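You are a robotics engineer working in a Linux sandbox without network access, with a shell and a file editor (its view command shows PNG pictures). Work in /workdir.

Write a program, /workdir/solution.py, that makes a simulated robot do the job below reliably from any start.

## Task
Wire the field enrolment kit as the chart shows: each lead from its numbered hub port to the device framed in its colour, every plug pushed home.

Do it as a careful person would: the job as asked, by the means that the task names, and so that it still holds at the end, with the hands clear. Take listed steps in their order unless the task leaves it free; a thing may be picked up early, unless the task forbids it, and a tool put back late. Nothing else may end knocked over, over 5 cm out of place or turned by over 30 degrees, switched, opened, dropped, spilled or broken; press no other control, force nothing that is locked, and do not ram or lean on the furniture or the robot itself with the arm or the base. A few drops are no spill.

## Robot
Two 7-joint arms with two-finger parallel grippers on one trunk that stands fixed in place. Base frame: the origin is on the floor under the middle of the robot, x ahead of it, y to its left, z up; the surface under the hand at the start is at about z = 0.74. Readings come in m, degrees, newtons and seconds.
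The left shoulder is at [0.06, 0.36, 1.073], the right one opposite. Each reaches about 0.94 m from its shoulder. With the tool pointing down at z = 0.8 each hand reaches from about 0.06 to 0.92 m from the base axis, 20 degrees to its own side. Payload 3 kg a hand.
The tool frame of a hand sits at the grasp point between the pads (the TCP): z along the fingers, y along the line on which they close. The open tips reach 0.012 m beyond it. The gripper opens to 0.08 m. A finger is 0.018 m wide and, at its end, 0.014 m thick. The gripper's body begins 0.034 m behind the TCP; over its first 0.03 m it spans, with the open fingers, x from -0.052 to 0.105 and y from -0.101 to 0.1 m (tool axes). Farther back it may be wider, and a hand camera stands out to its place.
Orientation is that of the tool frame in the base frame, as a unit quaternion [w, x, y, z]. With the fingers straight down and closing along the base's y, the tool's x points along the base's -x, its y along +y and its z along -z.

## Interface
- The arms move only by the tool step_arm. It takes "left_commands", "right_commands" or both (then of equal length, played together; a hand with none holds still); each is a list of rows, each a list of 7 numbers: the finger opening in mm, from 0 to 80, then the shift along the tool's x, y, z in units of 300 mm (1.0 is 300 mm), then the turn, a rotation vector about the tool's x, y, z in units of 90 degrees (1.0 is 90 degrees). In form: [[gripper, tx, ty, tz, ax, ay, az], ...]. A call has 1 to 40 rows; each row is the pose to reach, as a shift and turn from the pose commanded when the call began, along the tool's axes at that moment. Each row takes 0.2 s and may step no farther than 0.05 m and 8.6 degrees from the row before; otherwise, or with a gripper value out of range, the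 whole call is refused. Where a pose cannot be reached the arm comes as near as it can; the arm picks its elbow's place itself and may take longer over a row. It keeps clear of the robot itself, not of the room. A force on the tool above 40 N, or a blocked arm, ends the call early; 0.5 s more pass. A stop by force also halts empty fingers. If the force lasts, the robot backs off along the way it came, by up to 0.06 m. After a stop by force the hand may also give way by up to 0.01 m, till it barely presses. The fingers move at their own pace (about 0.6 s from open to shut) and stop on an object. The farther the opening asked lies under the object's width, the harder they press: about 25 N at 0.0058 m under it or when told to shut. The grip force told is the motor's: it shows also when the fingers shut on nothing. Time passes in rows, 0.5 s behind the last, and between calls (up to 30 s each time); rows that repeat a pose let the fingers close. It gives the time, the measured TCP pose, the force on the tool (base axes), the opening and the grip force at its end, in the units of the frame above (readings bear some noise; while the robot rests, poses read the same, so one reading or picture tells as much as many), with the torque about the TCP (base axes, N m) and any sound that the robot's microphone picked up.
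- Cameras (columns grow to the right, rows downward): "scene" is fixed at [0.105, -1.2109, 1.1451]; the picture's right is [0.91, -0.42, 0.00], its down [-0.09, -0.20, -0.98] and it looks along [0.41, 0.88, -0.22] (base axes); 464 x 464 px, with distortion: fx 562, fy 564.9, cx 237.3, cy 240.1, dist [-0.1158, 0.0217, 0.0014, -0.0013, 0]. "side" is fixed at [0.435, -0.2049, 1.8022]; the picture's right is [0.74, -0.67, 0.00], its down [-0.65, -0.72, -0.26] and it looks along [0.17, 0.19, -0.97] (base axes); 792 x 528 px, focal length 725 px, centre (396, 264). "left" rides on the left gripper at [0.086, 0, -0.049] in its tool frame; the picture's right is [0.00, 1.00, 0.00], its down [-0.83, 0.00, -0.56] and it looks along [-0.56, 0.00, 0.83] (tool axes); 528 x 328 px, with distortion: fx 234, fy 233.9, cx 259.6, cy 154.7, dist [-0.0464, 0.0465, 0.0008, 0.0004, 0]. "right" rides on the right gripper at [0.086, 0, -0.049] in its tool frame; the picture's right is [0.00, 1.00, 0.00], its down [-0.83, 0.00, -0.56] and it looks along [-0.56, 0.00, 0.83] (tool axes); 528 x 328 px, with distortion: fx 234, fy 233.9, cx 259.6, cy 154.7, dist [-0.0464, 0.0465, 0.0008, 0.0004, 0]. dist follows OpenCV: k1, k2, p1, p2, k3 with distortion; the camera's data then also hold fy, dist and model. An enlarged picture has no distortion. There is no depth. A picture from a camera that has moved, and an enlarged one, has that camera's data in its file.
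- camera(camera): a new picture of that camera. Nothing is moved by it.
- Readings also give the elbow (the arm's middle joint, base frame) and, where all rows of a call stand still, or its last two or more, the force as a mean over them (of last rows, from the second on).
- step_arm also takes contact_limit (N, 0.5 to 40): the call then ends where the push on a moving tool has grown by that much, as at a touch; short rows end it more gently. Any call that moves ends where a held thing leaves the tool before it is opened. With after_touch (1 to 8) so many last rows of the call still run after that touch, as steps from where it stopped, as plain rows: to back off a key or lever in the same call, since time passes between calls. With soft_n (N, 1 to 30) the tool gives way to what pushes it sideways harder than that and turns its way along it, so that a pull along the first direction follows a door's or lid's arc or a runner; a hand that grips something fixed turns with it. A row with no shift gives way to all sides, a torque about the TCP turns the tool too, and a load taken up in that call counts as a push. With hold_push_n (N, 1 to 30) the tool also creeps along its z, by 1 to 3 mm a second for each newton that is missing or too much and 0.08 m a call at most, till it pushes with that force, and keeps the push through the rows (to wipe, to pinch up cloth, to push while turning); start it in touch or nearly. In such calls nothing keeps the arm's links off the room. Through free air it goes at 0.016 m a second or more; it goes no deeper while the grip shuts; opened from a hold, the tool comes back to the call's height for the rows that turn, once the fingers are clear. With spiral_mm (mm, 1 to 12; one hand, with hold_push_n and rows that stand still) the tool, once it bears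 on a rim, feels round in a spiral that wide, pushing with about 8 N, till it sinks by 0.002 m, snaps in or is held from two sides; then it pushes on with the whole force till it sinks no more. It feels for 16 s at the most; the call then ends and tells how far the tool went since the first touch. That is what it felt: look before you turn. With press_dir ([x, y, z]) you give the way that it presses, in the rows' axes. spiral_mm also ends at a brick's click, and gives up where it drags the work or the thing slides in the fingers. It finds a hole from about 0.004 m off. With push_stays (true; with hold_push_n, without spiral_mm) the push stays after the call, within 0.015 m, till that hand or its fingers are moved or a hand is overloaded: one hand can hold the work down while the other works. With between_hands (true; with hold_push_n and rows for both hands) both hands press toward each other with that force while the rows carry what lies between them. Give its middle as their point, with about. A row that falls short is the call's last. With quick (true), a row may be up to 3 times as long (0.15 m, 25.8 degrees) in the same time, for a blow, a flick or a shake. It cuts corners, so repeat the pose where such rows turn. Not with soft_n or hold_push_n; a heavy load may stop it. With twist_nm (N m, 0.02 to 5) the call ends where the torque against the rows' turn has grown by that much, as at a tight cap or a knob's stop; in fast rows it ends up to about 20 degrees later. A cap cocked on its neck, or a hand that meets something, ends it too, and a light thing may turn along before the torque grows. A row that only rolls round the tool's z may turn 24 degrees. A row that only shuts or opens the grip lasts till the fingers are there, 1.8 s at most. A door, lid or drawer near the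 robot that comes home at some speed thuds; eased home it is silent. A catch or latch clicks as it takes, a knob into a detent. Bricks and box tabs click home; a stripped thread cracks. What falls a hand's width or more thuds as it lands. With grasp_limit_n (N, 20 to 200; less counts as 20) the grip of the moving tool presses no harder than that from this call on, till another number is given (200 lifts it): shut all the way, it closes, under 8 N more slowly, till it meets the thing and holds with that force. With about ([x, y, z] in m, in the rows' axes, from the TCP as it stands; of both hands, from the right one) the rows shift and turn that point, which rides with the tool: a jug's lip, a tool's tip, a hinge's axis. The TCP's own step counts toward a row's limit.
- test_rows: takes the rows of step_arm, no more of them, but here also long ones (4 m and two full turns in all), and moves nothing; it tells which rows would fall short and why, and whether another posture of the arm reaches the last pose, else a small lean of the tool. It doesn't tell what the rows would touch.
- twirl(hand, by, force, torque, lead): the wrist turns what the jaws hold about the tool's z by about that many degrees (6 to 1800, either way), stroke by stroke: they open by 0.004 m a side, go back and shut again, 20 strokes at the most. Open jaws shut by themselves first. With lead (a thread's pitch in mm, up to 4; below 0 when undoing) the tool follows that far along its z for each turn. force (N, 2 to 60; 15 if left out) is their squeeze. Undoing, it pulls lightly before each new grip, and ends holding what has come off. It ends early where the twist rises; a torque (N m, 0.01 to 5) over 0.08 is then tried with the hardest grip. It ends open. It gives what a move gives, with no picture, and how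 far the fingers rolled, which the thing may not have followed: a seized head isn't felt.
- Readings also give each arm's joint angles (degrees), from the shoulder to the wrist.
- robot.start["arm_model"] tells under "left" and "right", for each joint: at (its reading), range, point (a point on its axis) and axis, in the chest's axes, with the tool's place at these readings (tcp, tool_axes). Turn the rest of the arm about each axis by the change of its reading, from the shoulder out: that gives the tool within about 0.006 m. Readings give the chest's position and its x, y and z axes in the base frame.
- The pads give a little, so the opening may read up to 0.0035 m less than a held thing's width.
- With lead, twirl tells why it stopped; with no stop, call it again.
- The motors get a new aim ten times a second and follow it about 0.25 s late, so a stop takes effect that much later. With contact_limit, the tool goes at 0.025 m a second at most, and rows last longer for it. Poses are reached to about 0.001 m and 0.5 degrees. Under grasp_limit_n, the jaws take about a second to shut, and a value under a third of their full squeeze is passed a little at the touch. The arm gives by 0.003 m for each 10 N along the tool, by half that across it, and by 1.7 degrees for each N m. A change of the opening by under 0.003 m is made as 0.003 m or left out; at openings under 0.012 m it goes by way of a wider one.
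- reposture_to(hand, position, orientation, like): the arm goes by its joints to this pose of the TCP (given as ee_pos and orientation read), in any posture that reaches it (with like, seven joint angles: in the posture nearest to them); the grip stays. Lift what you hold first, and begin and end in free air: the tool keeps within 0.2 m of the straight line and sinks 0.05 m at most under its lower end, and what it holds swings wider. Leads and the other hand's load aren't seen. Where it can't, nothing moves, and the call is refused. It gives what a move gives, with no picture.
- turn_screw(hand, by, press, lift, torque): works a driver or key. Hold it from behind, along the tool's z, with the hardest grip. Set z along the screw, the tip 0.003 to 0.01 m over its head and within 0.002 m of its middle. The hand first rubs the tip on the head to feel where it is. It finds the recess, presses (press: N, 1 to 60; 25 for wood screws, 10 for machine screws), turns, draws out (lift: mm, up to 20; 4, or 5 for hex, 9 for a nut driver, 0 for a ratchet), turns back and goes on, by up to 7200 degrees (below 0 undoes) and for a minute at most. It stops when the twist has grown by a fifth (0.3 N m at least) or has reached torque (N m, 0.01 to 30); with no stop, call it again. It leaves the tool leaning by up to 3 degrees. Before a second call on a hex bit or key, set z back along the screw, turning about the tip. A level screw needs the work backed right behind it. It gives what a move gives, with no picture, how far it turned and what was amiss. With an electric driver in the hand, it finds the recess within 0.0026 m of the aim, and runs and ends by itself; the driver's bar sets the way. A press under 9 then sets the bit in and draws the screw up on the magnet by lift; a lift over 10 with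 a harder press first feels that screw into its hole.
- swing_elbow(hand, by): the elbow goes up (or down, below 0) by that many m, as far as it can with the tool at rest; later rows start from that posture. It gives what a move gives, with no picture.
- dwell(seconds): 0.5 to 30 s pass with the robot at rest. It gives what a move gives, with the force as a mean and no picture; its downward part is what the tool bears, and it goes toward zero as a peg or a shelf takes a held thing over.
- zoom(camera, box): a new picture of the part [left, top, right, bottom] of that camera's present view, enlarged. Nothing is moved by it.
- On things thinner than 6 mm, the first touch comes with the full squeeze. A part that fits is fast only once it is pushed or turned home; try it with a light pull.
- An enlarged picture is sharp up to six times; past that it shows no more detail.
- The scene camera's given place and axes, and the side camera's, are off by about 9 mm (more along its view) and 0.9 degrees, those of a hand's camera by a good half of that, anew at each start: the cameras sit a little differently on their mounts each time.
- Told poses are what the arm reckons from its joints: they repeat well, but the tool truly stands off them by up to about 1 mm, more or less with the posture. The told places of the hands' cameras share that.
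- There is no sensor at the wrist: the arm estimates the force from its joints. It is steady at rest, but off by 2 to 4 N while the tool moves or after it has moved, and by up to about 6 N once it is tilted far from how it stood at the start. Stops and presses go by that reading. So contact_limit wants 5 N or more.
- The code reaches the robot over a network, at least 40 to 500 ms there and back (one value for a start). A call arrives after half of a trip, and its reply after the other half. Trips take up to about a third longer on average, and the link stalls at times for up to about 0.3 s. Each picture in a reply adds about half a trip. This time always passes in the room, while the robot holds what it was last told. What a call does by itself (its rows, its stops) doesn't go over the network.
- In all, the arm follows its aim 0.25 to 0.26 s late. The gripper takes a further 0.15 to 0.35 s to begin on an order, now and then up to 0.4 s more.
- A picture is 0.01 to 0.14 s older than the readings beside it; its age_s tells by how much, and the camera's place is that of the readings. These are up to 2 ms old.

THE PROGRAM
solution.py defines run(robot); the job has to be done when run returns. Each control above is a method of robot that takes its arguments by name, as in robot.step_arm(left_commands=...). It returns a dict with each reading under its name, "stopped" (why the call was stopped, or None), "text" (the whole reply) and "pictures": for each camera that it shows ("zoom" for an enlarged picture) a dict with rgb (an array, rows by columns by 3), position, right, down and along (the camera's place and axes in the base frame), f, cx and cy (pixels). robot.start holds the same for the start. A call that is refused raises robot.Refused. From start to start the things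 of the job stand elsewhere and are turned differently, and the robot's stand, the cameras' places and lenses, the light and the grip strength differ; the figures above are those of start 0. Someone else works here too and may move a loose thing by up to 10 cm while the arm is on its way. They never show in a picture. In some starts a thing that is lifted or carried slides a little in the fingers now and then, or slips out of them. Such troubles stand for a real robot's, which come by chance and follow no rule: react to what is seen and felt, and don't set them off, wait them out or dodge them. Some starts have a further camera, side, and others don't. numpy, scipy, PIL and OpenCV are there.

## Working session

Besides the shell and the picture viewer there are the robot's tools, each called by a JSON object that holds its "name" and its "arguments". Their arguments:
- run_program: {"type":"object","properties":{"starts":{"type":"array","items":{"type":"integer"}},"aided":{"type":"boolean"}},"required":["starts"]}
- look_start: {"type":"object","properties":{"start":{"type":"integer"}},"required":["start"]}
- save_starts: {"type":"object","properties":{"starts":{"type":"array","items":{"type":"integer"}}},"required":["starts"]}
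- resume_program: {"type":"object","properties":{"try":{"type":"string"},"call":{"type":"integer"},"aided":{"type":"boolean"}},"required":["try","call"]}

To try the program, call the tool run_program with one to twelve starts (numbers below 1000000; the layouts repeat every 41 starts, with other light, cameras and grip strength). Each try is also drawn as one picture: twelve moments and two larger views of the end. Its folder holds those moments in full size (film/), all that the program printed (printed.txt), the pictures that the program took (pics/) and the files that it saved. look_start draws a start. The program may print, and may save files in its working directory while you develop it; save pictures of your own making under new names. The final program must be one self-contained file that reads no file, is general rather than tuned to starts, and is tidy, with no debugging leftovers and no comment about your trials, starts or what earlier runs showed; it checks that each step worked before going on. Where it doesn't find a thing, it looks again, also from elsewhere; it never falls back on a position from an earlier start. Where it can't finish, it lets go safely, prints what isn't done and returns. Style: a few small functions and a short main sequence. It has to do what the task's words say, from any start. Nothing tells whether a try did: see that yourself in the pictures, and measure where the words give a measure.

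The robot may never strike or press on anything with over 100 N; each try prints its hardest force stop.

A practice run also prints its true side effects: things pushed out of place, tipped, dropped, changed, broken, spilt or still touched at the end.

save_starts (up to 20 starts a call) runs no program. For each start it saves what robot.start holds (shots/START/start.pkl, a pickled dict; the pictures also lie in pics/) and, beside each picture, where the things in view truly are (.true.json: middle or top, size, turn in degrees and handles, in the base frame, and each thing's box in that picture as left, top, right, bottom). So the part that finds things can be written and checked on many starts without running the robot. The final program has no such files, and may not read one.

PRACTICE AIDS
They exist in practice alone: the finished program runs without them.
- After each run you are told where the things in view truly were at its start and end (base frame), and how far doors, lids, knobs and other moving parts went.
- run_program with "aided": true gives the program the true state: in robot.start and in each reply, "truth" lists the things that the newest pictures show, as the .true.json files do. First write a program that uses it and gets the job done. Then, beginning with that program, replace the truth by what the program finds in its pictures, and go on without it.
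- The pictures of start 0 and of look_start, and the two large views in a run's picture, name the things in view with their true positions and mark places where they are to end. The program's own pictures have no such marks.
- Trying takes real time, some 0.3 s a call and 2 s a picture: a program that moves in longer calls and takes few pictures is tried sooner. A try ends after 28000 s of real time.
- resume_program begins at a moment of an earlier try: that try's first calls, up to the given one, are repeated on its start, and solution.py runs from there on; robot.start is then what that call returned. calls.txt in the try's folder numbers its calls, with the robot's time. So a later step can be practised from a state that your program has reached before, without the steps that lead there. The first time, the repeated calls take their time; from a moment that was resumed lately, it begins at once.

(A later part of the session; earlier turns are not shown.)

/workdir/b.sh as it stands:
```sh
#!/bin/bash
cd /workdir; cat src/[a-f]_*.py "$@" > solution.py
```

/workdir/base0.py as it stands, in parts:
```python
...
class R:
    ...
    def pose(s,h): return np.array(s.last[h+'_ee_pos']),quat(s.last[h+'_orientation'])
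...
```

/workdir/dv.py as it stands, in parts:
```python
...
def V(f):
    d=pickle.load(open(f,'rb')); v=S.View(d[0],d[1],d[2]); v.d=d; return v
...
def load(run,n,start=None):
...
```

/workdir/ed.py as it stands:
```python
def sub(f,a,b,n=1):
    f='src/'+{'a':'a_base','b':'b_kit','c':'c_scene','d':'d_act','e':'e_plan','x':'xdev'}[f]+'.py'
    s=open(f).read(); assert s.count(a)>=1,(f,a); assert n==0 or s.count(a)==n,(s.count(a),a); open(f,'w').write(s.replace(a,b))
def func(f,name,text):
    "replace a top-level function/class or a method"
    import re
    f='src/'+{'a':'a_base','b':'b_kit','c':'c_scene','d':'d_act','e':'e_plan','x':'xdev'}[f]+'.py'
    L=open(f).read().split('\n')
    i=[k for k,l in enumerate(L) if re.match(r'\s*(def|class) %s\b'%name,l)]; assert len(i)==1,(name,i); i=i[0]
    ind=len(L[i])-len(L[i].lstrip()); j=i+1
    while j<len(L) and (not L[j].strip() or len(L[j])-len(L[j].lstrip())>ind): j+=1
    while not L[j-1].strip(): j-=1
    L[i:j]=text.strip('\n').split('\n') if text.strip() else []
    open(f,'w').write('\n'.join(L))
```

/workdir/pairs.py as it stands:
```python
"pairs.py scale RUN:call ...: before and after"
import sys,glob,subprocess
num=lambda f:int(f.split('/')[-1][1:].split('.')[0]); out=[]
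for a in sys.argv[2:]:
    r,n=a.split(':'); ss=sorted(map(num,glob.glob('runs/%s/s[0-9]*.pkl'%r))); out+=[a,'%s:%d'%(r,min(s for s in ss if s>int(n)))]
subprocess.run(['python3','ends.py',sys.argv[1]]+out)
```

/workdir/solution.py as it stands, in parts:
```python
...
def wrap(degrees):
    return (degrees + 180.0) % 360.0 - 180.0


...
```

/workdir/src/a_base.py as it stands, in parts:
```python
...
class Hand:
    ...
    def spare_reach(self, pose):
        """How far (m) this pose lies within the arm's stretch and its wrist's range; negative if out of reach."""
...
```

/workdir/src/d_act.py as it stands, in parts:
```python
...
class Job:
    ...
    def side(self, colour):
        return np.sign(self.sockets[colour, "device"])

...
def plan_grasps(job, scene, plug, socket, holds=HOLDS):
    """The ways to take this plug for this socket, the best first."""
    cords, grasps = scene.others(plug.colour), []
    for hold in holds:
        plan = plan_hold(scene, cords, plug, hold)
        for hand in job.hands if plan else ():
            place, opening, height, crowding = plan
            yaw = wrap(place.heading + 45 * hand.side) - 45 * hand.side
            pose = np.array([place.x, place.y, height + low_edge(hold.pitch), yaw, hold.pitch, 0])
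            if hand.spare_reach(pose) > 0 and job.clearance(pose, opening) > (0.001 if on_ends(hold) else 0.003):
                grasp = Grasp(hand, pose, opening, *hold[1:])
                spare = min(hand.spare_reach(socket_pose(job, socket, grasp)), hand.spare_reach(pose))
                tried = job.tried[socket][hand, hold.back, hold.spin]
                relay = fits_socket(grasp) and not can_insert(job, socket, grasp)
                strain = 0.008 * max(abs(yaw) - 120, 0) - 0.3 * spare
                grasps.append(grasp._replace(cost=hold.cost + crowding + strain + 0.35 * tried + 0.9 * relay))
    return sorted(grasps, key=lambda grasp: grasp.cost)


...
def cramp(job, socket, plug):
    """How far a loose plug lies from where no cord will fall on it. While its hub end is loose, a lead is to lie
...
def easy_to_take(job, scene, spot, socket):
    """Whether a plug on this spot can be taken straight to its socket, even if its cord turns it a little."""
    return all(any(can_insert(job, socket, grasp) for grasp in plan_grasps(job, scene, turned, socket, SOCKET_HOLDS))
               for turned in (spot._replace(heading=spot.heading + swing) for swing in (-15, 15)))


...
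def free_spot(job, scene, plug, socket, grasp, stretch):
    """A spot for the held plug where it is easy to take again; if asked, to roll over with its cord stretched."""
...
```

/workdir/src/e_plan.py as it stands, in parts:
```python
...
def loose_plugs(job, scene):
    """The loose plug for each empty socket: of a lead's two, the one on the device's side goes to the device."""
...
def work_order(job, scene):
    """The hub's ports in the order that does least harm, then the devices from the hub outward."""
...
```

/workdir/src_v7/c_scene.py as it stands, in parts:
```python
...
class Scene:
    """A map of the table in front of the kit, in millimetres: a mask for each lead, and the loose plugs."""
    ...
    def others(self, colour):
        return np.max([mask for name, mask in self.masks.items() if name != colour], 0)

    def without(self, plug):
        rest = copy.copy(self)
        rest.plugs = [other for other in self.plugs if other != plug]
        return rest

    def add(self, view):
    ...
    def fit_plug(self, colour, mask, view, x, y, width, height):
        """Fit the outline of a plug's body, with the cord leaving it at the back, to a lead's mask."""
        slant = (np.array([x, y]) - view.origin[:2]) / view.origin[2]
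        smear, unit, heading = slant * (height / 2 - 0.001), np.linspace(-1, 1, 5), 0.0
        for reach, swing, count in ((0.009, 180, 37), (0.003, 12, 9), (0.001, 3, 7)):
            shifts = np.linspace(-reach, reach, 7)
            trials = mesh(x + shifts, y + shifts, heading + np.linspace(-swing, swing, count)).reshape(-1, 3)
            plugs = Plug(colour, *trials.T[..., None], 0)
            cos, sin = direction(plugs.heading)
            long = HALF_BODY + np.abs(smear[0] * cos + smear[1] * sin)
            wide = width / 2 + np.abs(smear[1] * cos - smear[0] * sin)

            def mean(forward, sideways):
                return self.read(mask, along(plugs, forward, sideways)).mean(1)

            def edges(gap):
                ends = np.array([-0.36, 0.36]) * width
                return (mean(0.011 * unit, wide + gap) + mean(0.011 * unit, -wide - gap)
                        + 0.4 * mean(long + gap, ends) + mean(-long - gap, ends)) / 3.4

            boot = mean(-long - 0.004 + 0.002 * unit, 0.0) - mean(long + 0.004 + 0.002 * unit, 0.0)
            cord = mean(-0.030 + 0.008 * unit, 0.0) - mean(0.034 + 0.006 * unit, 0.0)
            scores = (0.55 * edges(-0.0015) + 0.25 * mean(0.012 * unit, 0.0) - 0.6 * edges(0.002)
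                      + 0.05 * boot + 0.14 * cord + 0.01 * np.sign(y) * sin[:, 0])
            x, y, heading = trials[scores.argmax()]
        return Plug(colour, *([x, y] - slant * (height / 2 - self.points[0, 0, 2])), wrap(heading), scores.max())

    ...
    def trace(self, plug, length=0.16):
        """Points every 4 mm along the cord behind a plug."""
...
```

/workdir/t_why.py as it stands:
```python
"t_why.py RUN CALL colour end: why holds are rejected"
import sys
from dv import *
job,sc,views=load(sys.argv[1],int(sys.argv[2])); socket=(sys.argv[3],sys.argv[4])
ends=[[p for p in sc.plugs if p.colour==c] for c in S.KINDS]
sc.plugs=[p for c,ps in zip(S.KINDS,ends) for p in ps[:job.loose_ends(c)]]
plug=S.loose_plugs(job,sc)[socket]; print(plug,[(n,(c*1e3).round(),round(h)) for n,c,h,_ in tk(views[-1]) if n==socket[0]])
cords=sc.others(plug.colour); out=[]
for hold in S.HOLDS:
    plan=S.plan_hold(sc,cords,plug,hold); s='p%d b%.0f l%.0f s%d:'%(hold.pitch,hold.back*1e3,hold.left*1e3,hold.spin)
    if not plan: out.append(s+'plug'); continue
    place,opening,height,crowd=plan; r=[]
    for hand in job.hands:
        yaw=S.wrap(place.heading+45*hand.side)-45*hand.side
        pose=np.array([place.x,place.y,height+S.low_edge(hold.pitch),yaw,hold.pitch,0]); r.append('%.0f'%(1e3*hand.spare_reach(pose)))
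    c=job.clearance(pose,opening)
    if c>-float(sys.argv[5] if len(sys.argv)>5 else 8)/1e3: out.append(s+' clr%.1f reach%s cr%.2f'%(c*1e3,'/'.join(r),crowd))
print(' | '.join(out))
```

```bash
cd /workdir && cat > t_spread.py <<'P'
"dry run of the spread phase"
from dv import *
import sys,time
for run in sys.argv[1:]:
    n=min(int(x.split('/s')[-1][:-4]) for x in glob.glob('runs/%s/s[0-9]*.pkl'%run))
    job,sc,views=load(run,n); print(run,n,job.hands[0].frame.round(3))
    sc.plugs=[p for c in S.KINDS for p in [e for e in sc.plugs if e.colour==c][:2]]
    for s,p in sorted(S.loose_plugs(job,sc).items(),key=lambda i:i[1].x):
        if s[1]=='hub': continue
        t=time.time(); g=S.plan_grasps(job,sc,p,s); t1=time.time()-t
        if not g: print('  ',s,'no grasp'); continue
        g=g[0]; g.hand.pose=g.pose; rest=sc.without(p); spot=S.free_spot(job,rest,p,s,g,False)
        print('  %s (%.0f %.0f %.0f) %s p%.0f b%.0f s%d c%.2f -> (%.0f %.0f %.0f) easy=%d  %.1f %.1fs'%(s[0][:3],p.x*1e3,p.y*1e3,p.heading,g.hand.name[0],g.pose[4],g.back*1e3,g.spin,g.cost,spot.x*1e3,spot.y*1e3,spot.heading,S.easy_to_take(job,rest,spot,s),t1,time.time()-t))
        h=S.loose_plugs(job,sc)[s[0],'hub']; cord=sc.trace(h,.5); d=np.hypot(spot.x-p.x,spot.y-p.y); q=cord[max(int((d-.024)/.004),0)]
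        sc.plugs=[x for x in sc.plugs if x.colour!=s[0]]+[spot._replace(score=1),h._replace(x=q[0],y=q[1])]
    P=S.loose_plugs(job,sc); t=time.time()
    print('   order',' '.join('%s(%.0f %.0f)'%(c[:3],P[c,e].x*1e3,P[c,e].y*1e3) for c,e in S.work_order(job,sc) if e=='hub'),'%.1fs'%(time.time()-t))
P
python3 t_spread.py 027_start15 027_start20 025_start11 027_start22 027_start37 027_start14
```

```text
027_start15 34 [0.634 0.05  0.74  0.001]
  gre (-252 346 91) l p14 b6 s0 c-0.01 -> (-244 520 91) easy=1  0.2 0.5s
  pur (-203 -293 -88) r p28 b10 s0 c0.45 -> (-253 -520 -88) easy=1  0.2 0.6s
  yel (-192 -371 -97) l p14 b6 s0 c-0.01 -> (-226 -446 -97) easy=1  0.2 0.6s
  ora (-92 309 86) l p25 b0 s-90 c0.86 -> (-163 520 86) easy=1  0.2 0.5s
  whi (-54 -310 -93) r p25 b0 s90 c0.85 -> (-163 -520 -75) easy=1  0.2 0.6s
  red (-31 166 90) l p25 b0 s-90 c0.84 -> (-118 520 90) easy=1  0.2 0.6s
  blu (-25 -407 -82) r p25 b0 s90 c0.93 -> (-118 -520 -82) easy=1  0.2 0.6s
   order red(-54 -14) blu(-107 -16) ora(-100 -16) pur(-217 21) whi(-31 -1) yel(-173 89) gre(-249 -29) 0.0s
027_start20 32 [ 0.585 -0.1    0.74  -0.004]
  gre (-261 288 87) r p14 b6 s0 c-0.03 -> (-262 520 87) easy=1  0.5 1.4s
  pur (-230 -352 -91) r p28 b10 s0 c0.20 -> (-217 -520 -91) easy=1  0.2 0.8s
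  red (-164 356 87) l p14 b6 s0 c-0.01 -> (-163 520 87) easy=1  0.2 0.6s
  yel (-147 -255 -88) l p25 b0 s90 c0.86 -> (-190 -297 -96) easy=1  0.2 0.6s
  ora (-97 278 88) r p25 b0 s-90 c0.82 -> (-118 461 90) easy=1  0.2 0.6s
  blu (-82 -356 -86) r p25 b0 s90 c0.86 -> (-163 -520 -86) easy=1  0.2 0.5s
  whi (-40 -367 -83) r p25 b0 s90 c0.85 -> (-118 -520 -83) easy=1  0.2 0.7s
   order ora(-107 -84) blu(-94 7) yel(-135 230) red(-179 -23) pur(-228 26) whi(-59 13) gre(-282 -25) 0.0s
025_start11 22 [0.585 0.5   0.74  0.008]
  gre (-275 259 92) l p14 b6 s0 c-0.01 -> (-262 520 92) easy=1  0.2 0.5s
  pur (-225 -190 -86) l p28 b10 s0 c0.21 -> (-226 -520 -86) easy=1  0.2 0.6s
  red (-188 175 96) l p14 b6 s0 c-0.03 -> (-190 520 96) easy=1  0.2 0.5s
  whi (-121 -298 -90) l p14 b6 s0 c0.14 -> (-181 -520 -90) easy=1  0.2 0.5s
  blu (-100 -368 -93) l p25 b0 s90 c1.18 -> (-136 -520 -93) easy=1  0.2 0.5s
  yel (-32 -197 -86) l p25 b0 s90 c0.85 -> (-118 -461 -86) easy=1  0.2 0.6s
  ora (-24 171 90) l p25 b0 s-90 c0.83 -> (-118 520 90) easy=1  0.2 0.5s
   order red(-170 -25) blu(-102 17) pur(-239 28) yel(-67 70) ora(-24 -16) whi(-73 17) gre(-278 -29) 0.0s
027_start22 34 [0.735 0.001 0.741 0.008]
  pur (-214 -218 -86) r p28 b10 s0 c0.33 -> (-253 -520 -86) easy=1  0.2 0.6s
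  gre (-173 168 56) l p14 b6 s0 c0.27 -> (-208 520 56) easy=1  0.2 0.5s
  yel (-170 -263 -91) r p14 b6 s0 c0.14 -> (-208 -520 -91) easy=1  0.2 0.6s
  ora (-134 168 86) l p14 b6 s0 c0.32 -> (-154 520 86) easy=1  0.2 0.6s
  whi (-31 -276 -88) r p25 b0 s90 c0.83 -> (-163 -520 -88) easy=1  0.1 0.5s
   ('blue', 'device') no grasp
  red (-13 166 77) l p32 b0 s-90 c1.60 -> (-118 475 77) easy=1  0.2 0.6s
   order blu(-102 351) red(-56 -55) ora(-142 -21) pur(-239 22) whi(-46 -10) yel(-159 23) gre(-248 -9) 0.0s
027_start37 32 [ 0.535 -0.05   0.74   0.002]
  pur (-291 -232 -97) l p14 b6 s0 c0.95 -> (-136 -357 -75) easy=1  0.2 0.6s
  gre (-268 179 98) r p14 b6 s0 c-0.02 -> (-262 490 98) easy=1  0.2 0.6s
  red (-176 195 90) r p14 b6 s0 c0.24 -> (-181 475 86) easy=1  0.2 0.6s
  yel (-153 -272 -89) l p14 b6 s0 c-0.02 -> (-226 -386 -89) easy=1  0.2 0.6s
  blu (-109 -197 -92) r p14 b6 s0 c0.08 -> (-163 -520 -92) easy=1  0.2 0.6s
  ora (-107 360 96) r p25 b0 s-90 c0.84 -> (-127 446 100) easy=1  0.2 0.6s
  whi (-82 -337 -92) r p14 b0 s90 c0.98 -> (-118 -520 -92) easy=1  0.2 0.6s
   order ora(-38 -95) blu(-111 24) yel(-154 141) red(-176 -68) whi(-81 25) gre(-222 -55) pur(-233 113) 0.0s
027_start14 34 [ 0.734 -0.05   0.739  0.002]
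  gre (-268 227 92) l p14 b6 s0 c-0.00 -> (-262 520 92) easy=1  0.2 0.6s
  pur (-223 -349 -90) r p28 b10 s0 c0.20 -> (-253 -520 -90) easy=1  0.2 0.6s
  red (-185 272 89) l p14 b6 s0 c-0.01 -> (-181 520 89) easy=1  0.3 0.7s
  ora (-120 278 91) l p14 b10 s0 c0.12 -> (-118 520 91) easy=1  0.3 0.7s
  yel (-102 -354 -100) r p25 b0 s90 c0.84 -> (-199 -520 -100) easy=1  0.2 0.5s
  whi (-50 -275 -86) r p25 b0 s90 c0.84 -> (-154 -520 -86) easy=1  0.2 0.5s
  blu (-33 -171 -75) r p25 b0 s90 c0.83 -> (-118 -475 -75) easy=1  0.2 0.5s
   order red(-188 -25) blu(-83 58) ora(-130 -28) pur(-228 25) yel(-96 -0) whi(-48 8) gre(-263 -28) 0.0s
```

```bash
cd /workdir && cat > e1.py <<'P'
from ed import *
sub('d','''    cords, grasps = scene.others(plug.colour), []
    for hold in holds:''','''    cords, grasps = scene.others(plug.colour), []
    drag = np.array([0, job.side(plug.colour) * cramp(job, socket, plug), 0, 0, 0, 0])
    for hold in holds:''')
sub('d','''strain = 0.008 * max(abs(yaw) - 120, 0) - 0.3 * spare''','''strain = 0.008 * max(abs(yaw) - 120, 0) - 0.3 * spare - 5 * min(hand.spare_reach(pose + drag), 0)''')
P
python3 e1.py && ./b.sh && python3 t_spread.py 027_start15 027_start20 027_start37 027_start17 027_start19 && python3 t_why.py 027_start22 34 blue device 4
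```

```text
027_start15 34 [0.634 0.05  0.74  0.001]
  gre (-252 346 91) l p14 b6 s0 c-0.01 -> (-244 520 91) easy=1  0.2 0.6s
  pur (-203 -293 -88) r p28 b10 s0 c0.45 -> (-253 -520 -88) easy=1  0.2 0.6s
  yel (-192 -371 -97) r p14 b6 s0 c-0.01 -> (-208 -520 -93) easy=1  0.3 0.6s
  ora (-92 309 86) l p25 b0 s-90 c0.86 -> (-163 520 86) easy=1  0.2 0.6s
  whi (-54 -310 -93) r p25 b0 s90 c0.85 -> (-154 -520 -75) easy=1  0.2 0.6s
  red (-31 166 90) l p25 b0 s-90 c0.84 -> (-118 520 90) easy=1  0.2 0.6s
  blu (-25 -407 -82) r p25 b0 s90 c0.93 -> (-118 -490 -75) easy=1  0.2 0.6s
   order red(-54 -14) blu(-103 4) ora(-100 -16) pur(-217 21) whi(-30 3) yel(-175 21) gre(-249 -29) 0.0s
027_start20 32 [ 0.585 -0.1    0.74  -0.004]
  gre (-261 288 87) r p14 b6 s0 c-0.03 -> (-262 520 87) easy=1  0.2 0.6s
  pur (-230 -352 -91) r p28 b10 s0 c0.20 -> (-217 -520 -91) easy=1  0.2 0.8s
  red (-164 356 87) l p14 b6 s0 c-0.01 -> (-163 520 87) easy=1  0.2 0.6s
  yel (-147 -255 -88) r p14 b0 s90 c0.98 -> (-172 -520 -88) easy=1  0.2 0.6s
  ora (-97 278 88) l p20 b0 s-90 c0.91 -> (-118 520 88) easy=1  0.2 0.5s
  blu (-82 -356 -86) r p25 b0 s90 c0.86 -> (-127 -520 -86) easy=1  0.2 0.6s
  whi (-40 -367 -83) r p25 b0 s90 c0.85 -> (-118 -461 -83) easy=1  0.2 0.6s
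   order red(-179 -23) blu(-95 19) ora(-110 -24) pur(-228 26) yel(-141 23) whi(-56 61) gre(-282 -25) 0.0s
027_start37 32 [ 0.535 -0.05   0.74   0.002]
  pur (-291 -232 -97) l p23 b7 s0 c1.49 -> (-127 -371 -83) easy=1  0.2 0.9s
  gre (-268 179 98) r p14 b6 s0 c0.07 -> (-262 490 98) easy=1  0.2 0.6s
  red (-176 195 90) r p23 b7 s0 c0.45 -> (-199 505 87) easy=1  0.2 0.6s
  yel (-153 -272 -89) r p14 b6 s0 c-0.01 -> (-235 -520 -89) easy=1  0.2 0.6s
  blu (-109 -197 -92) r p14 b6 s0 c0.08 -> (-163 -520 -92) easy=1  0.2 0.6s
  ora (-107 360 96) l p14 b0 s-90 c0.98 -> (-118 520 96) easy=1  0.2 0.7s
  whi (-82 -337 -92) r p14 b0 s90 c0.98 -> (-118 -520 -92) easy=1  0.2 0.6s
   order red(-169 -41) blu(-111 24) ora(-47 -19) yel(-153 13) whi(-81 25) gre(-222 -55) pur(-236 97) 0.0s
027_start17 34 [ 0.785 -0.051  0.74  -0.006]
  pur (-260 -354 -94) r p28 b10 s0 c0.19 -> (-253 -520 -94) easy=1  0.2 0.7s
  gre (-231 352 85) l p14 b6 s0 c-0.02 -> (-226 520 85) easy=1  0.3 0.7s
  red (-186 272 90) l p14 b6 s0 c-0.01 -> (-181 520 90) easy=1  0.3 0.7s
  yel (-118 -355 -90) r p14 b6 s0 c-0.02 -> (-208 -520 -90) easy=1  0.2 0.7s
  blu (-116 -268 -108) r p14 b6 s0 c0.08 -> (-163 -520 -100) easy=1  0.2 0.6s
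  ora (-112 170 92) l p14 b6 s0 c0.05 -> (-118 520 92) easy=1  0.3 0.8s
  whi (-48 -262 -86) r p25 b0 s90 c0.83 -> (-118 -520 -86) easy=1  0.2 0.7s
   order red(-189 -24) blu(-84 16) ora(-105 -24) pur(-236 26) yel(-37 -15) whi(-52 21) gre(-271 -28) 0.0s
027_start19 34 [ 0.585  0.1    0.74  -0.004]
  gre (-262 303 90) l p14 b0 s155 c1.32 -> (-235 520 90) easy=1  0.3 0.7s
  red (-229 348 94) l p14 b6 s0 c-0.01 -> (-190 520 94) easy=1  0.2 0.7s
  pur (-205 -267 -88) l p14 b6 s0 c0.95 -> (-226 -520 -88) easy=1  0.3 0.7s
  yel (-146 -207 -89) l p14 b6 s0 c0.11 -> (-181 -505 -75) easy=1  0.2 0.7s
  ora (-80 382 94) l p20 b0 s-90 c0.91 -> (-118 520 94) easy=1  0.2 0.6s
  blu (-53 -376 -83) r p25 b0 s90 c0.89 -> (-118 -520 -50) easy=1  0.2 0.7s
  whi (-13 -268 -91) r p25 b0 s90 c0.84 -> (-136 -461 -50) easy=1  0.2 0.7s
   order red(-192 -18) blu(-86 11) ora(-50 -20) pur(-189 26) yel(-158 40) whi(-32 50) gre(-258 -27) 0.0s
Plug(colour='blue', x=np.float64(-0.01764342054106777), y=np.float64(-0.1851746480302548), heading=np.float64(-70.0), score=np.float64(0.8496297753289528)) []
p32 b0 l-8 s90: clr-3.4 reach-18/61 cr0.64 | p32 b0 l-13 s90: clr-3.7 reach-16/57 cr0.64 | p32 b0 l-15 s90: clr-1.8 reach-16/56 cr0.64
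```

```bash
cd /workdir && python3 sm.py 027_start12 | head -14; cat t_flip.py; python3 pairs.py 0.8 027_start12:153
```

```text
== runs/027_start12 35 attempts; real 2918 s
   38 blu(-89 -274 -89) dev A r p25 b0 s90 op28.7 lay-127,-375,-90
   52 pur(-210 -225 -85) dev A r p28 b10 s0 op19.1 lay-172,-345,-87
   66 blu(-85 168 86) hub A r p25 b0 s-90 op28.7 lay-145,165,92
   82 whi(-67 184 84) hub  l p25 b0 s-90 op28.7 lay-145,225,89
   110 whi(-143 225 88) hub  l p14 b6 s0 op16.2 h2.0/-8 IN
   131 blu(-145 159 97) hub  r p14 b6 s0 op14.2 h-0.2/0 IN
   153 ora(-130 -192 91) hub  r p14 b10 s0 op16.5 h-2.5/-8 h-0.5/0 FORCE FAIL lay-136,60,89
   194 ora(-145 44 -88) hub  l p14 b6 s0 op18.6 lay-262,-75,-107(side) rolled1
   217 ora(-260 -73 -84) hub  r p14 b6 s0 op18.8 lay-217,-225,-101(side) rolled-1
   237 ora(-142 187 74) dev A l p14 b10 s0 op16.2 lay-127,345,79
   251 ora(-215 -125 -34) hub  l p25 b0 s-90 op28.7 lay-145,-135,-30
   270 ora(-147 -139 -23) hub  l p14 b6 s0 op18.8 lay-262,-75,-109(side) rolled1
   295 ora(-258 -94 -78) hub  r p14 b6 s0 op18.6 lay-217,-195,-100(side) rolled-1
"flips, misses and ghosts against the truth (flat plugs only)"
from dv import *
import sys
from collections import Counter
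fs=sorted(glob.glob('runs/025*/p*_survey.pkl'))[::int(sys.argv[1])]+sorted(glob.glob('runs/025*/p*_look_closely.pkl'))[::2]
C=Counter(); flips=[]; off=[]; gh=[]; miss=[]
for f in fs:
    v=V(f); T=tk(v); k='s' if 'survey' in f else 'c'
    if k=='c':
        c0=v.origin-v.axes[:,2]*v.origin[2]/v.axes[2,2]
        sc=S.Scene((max(c0[0]-.1,-.37),min(c0[0]+.1,-.002)),(c0[1]-.1,c0[1]+.1)).add(v); near=lambda c:np.hypot(*(c[:2]-c0[:2]))<.04
    else: sc=S.Scene().add(v); near=lambda c:abs(c[1]-v.origin[1])<.25 and c[0]>-.31
    for col,c,yaw,tilt in T:
        if c[2]>.0068 or not near(c): continue
        cand=[p for p in sc.plugs if p.colour==col and np.hypot(p.x-c[0],p.y-c[1])<.012]; C[k,'n']+=1
        if not cand: C[k,'miss',col]+=1; miss.append((f,col,c)); continue
        p=cand[0]; d=np.array([p.x,p.y])-c[:2]
        if abs(S.wrap(p.heading-yaw))>90 and np.sin(np.radians(p.heading))*p.y<0: C[k,'flip',col]+=1; flips.append((f,col,c,yaw,p))
        elif np.hypot(*d)>.004: C[k,'off',col]+=1
    for p in sc.plugs:
        if p.colour not in('blue','purple') and near(np.array([p.x,p.y])) and not any(col==p.colour and np.hypot(p.x-c[0],p.y-c[1])<.03 for col,c,_,_ in T): C[k,'ghost',p.colour]+=1; gh.append((f,p.colour,np.array([p.x,p.y,0]),p.score))
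print(sorted(C.items())); pickle.dump((miss,gh,flips),open('miss.pkl','wb'))
```

View /workdir/v/m.png

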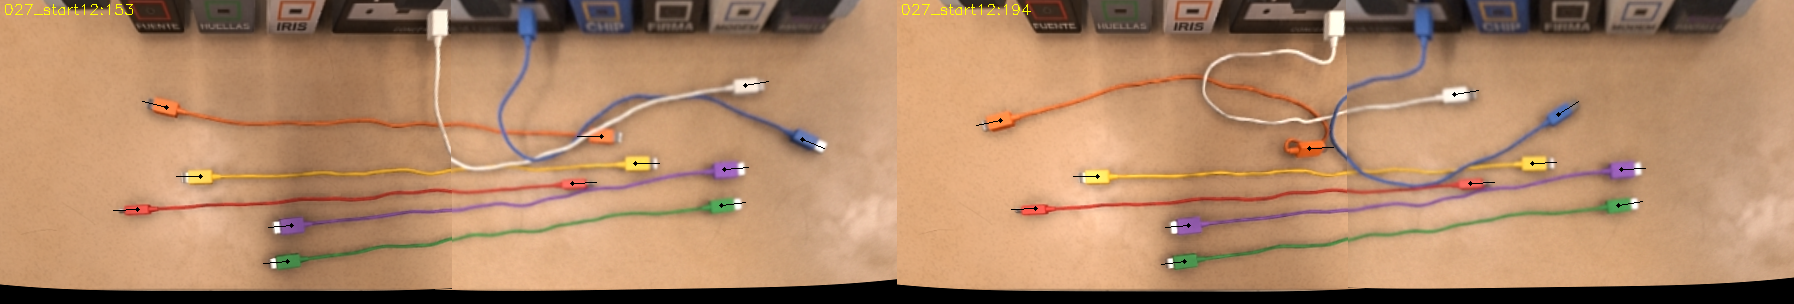

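```bash
cd /workdir && sed -i "s#runs/025\*#runs/02[57]*#g" t_flip.py && (time python3 t_flip.py 9) 2>&1 | tail -5
cp src/c_scene.py /tmp/c_old.py
python3 - <<'P'
from ed import *
sub('c','''            cord = mean(-0.030 + 0.008 * unit, 0.0) - mean(0.034 + 0.006 * unit, 0.0)
''','''            cord = mean(-0.030 + 0.008 * unit, 0.0) - mean(0.034 + 0.006 * unit, 0.0)
            cord += 3 * (mean(-0.052, np.linspace(-0.015, 0.015, 11)) - mean(0.052, np.linspace(-0.015, 0.015, 11)))
''')
P
./b.sh; (time python3 t_flip.py 9) 2>&1 | tail -5
python3 - <<'P'
from dv import *
job,sc,v=load('027_start12',153); print([p for p in sc.plugs if p.colour=='orange'])
for f in glob.glob('runs/027_start12/p15[4-9]_look*'):
    print(f,[p for p in S.Scene((-.27,-.002),(-.33,-.05)).add(V(f)).plugs if p.colour=='orange'])
P
```

```text
[(('c', 'ghost', 'orange'), 2), (('c', 'ghost', 'yellow'), 3), (('c', 'miss', 'orange'), 4), (('c', 'miss', 'yellow'), 2), (('c', 'n'), 223), (('c', 'off', 'orange'), 1), (('s', 'ghost', 'orange'), 129), (('s', 'ghost', 'red'), 1), (('s', 'ghost', 'white'), 15), (('s', 'ghost', 'yellow'), 144), (('s', 'miss', 'green'), 7), (('s', 'miss', 'orange'), 1), (('s', 'miss', 'white'), 1), (('s', 'miss', 'yellow'), 1), (('s', 'n'), 529), (('s', 'off', 'green'), 1), (('s', 'off', 'orange'), 1), (('s', 'off', 'red'), 1), (('s', 'off', 'white'), 9), (('s', 'off', 'yellow'), 3)]

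real	4m1.782s
user	3m48.841s
sys	0m8.101s
[(('c', 'ghost', 'green'), 1), (('c', 'ghost', 'orange'), 19), (('c', 'ghost', 'white'), 13), (('c', 'ghost', 'yellow'), 8), (('c', 'miss', 'orange'), 3), (('c', 'miss', 'yellow'), 2), (('c', 'n'), 223), (('c', 'off', 'orange'), 2), (('c', 'off', 'white'), 1), (('s', 'ghost', 'green'), 3), (('s', 'ghost', 'orange'), 419), (('s', 'ghost', 'red'), 10), (('s', 'ghost', 'white'), 152), (('s', 'ghost', 'yellow'), 390), (('s', 'miss', 'green'), 6), (('s', 'miss', 'orange'), 2), (('s', 'miss', 'white'), 1), (('s', 'miss', 'yellow'), 1), (('s', 'n'), 529), (('s', 'off', 'green'), 1), (('s', 'off', 'orange'), 1), (('s', 'off', 'red'), 1), (('s', 'off', 'white'), 13), (('s', 'off', 'yellow'), 4)]

real	4m37.909s
user	4m26.321s
sys	0m6.265s
[Plug(colour='orange', x=np.float64(-0.09366666666666647), y=np.float64(0.3523333333333342), heading=np.float64(74.0), score=np.float64(1.0486323208244344)), Plug(colour='orange', x=np.float64(-0.13033333333333316), y=np.float64(-0.19099999999999961), heading=np.float64(-91.0), score=np.float64(0.8068322901420241)), Plug(colour='orange', x=np.float64(-0.11100874993273636), y=np.float64(0.1396447497861236), heading=np.float64(90.0), score=np.float64(0.6937995648384094)), Plug(colour='orange', x=np.float64(-0.1080731434863867), y=np.float64(0.11092851478772042), heading=np.float64(-79.0), score=np.float64(0.6904783420037192))]
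runs/027_start12/p155_look_closely.pkl []
runs/027_start12/p157_look_closely.pkl [Plug(colour='orange', x=np.float64(-0.13033333333333322), y=np.float64(-0.1849999999999999), heading=np.float64(-94.0), score=np.float64(0.6466262027889752))]
```

```bash
cd /workdir && cp /tmp/c_old.py src/c_scene.py && python3 - <<'P'
from ed import *
sub('c','''            x, y, heading = trials[scores.argmax()]
''','''            farther = mean(-0.052, np.linspace(-0.015, 0.015, 11)) - mean(0.052, np.linspace(-0.015, 0.015, 11))
            best = np.argmax(scores + 0.3 * farther)
            x, y, heading = trials[best]
''')
sub('c','wrap(heading), scores.max())','wrap(heading), scores[best])')
P
./b.sh; python3 - <<'P'
from dv import *
job,sc,v=load('027_start12',153); print([p for p in sc.plugs if p.colour=='orange'])
for f in glob.glob('runs/027_start12/p15[4-9]_look*'):
    print(f,[p for p in S.Scene((-.27,-.002),(-.33,-.05)).add(V(f)).plugs if p.colour=='orange'])
P
(time python3 t_flip.py 9) 2>&1 | tail -5; awk 'length>120{print FILENAME": "FNR}' solution.py
```

```text
[Plug(colour='orange', x=np.float64(-0.09366666666666647), y=np.float64(0.3523333333333342), heading=np.float64(74.0), score=np.float64(0.9860075086982748)), Plug(colour='orange', x=np.float64(-0.13033333333333316), y=np.float64(-0.19099999999999961), heading=np.float64(-91.0), score=np.float64(0.692286825626338)), Plug(colour='orange', x=np.float64(-0.11138032933395751), y=np.float64(0.15215067419642422), heading=np.float64(88.0), score=np.float64(0.6358516787131536))]
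runs/027_start12/p155_look_closely.pkl []
runs/027_start12/p157_look_closely.pkl []
[(('c', 'ghost', 'yellow'), 3), (('c', 'miss', 'orange'), 3), (('c', 'miss', 'yellow'), 2), (('c', 'n'), 223), (('c', 'off', 'orange'), 2), (('s', 'ghost', 'orange'), 112), (('s', 'ghost', 'white'), 11), (('s', 'ghost', 'yellow'), 118), (('s', 'miss', 'green'), 7), (('s', 'miss', 'orange'), 1), (('s', 'miss', 'white'), 2), (('s', 'miss', 'yellow'), 1), (('s', 'n'), 529), (('s', 'off', 'green'), 1), (('s', 'off', 'orange'), 1), (('s', 'off', 'red'), 1), (('s', 'off', 'white'), 11), (('s', 'off', 'yellow'), 4)]

real	4m23.188s
user	4m10.218s
sys	0m6.641s
```

```bash
cd /workdir && rm -rf src_v8 && cp -r src src_v8 && ./b.sh src/xdev.py && python3 -c "import solution"
```

```text
(no output)
```

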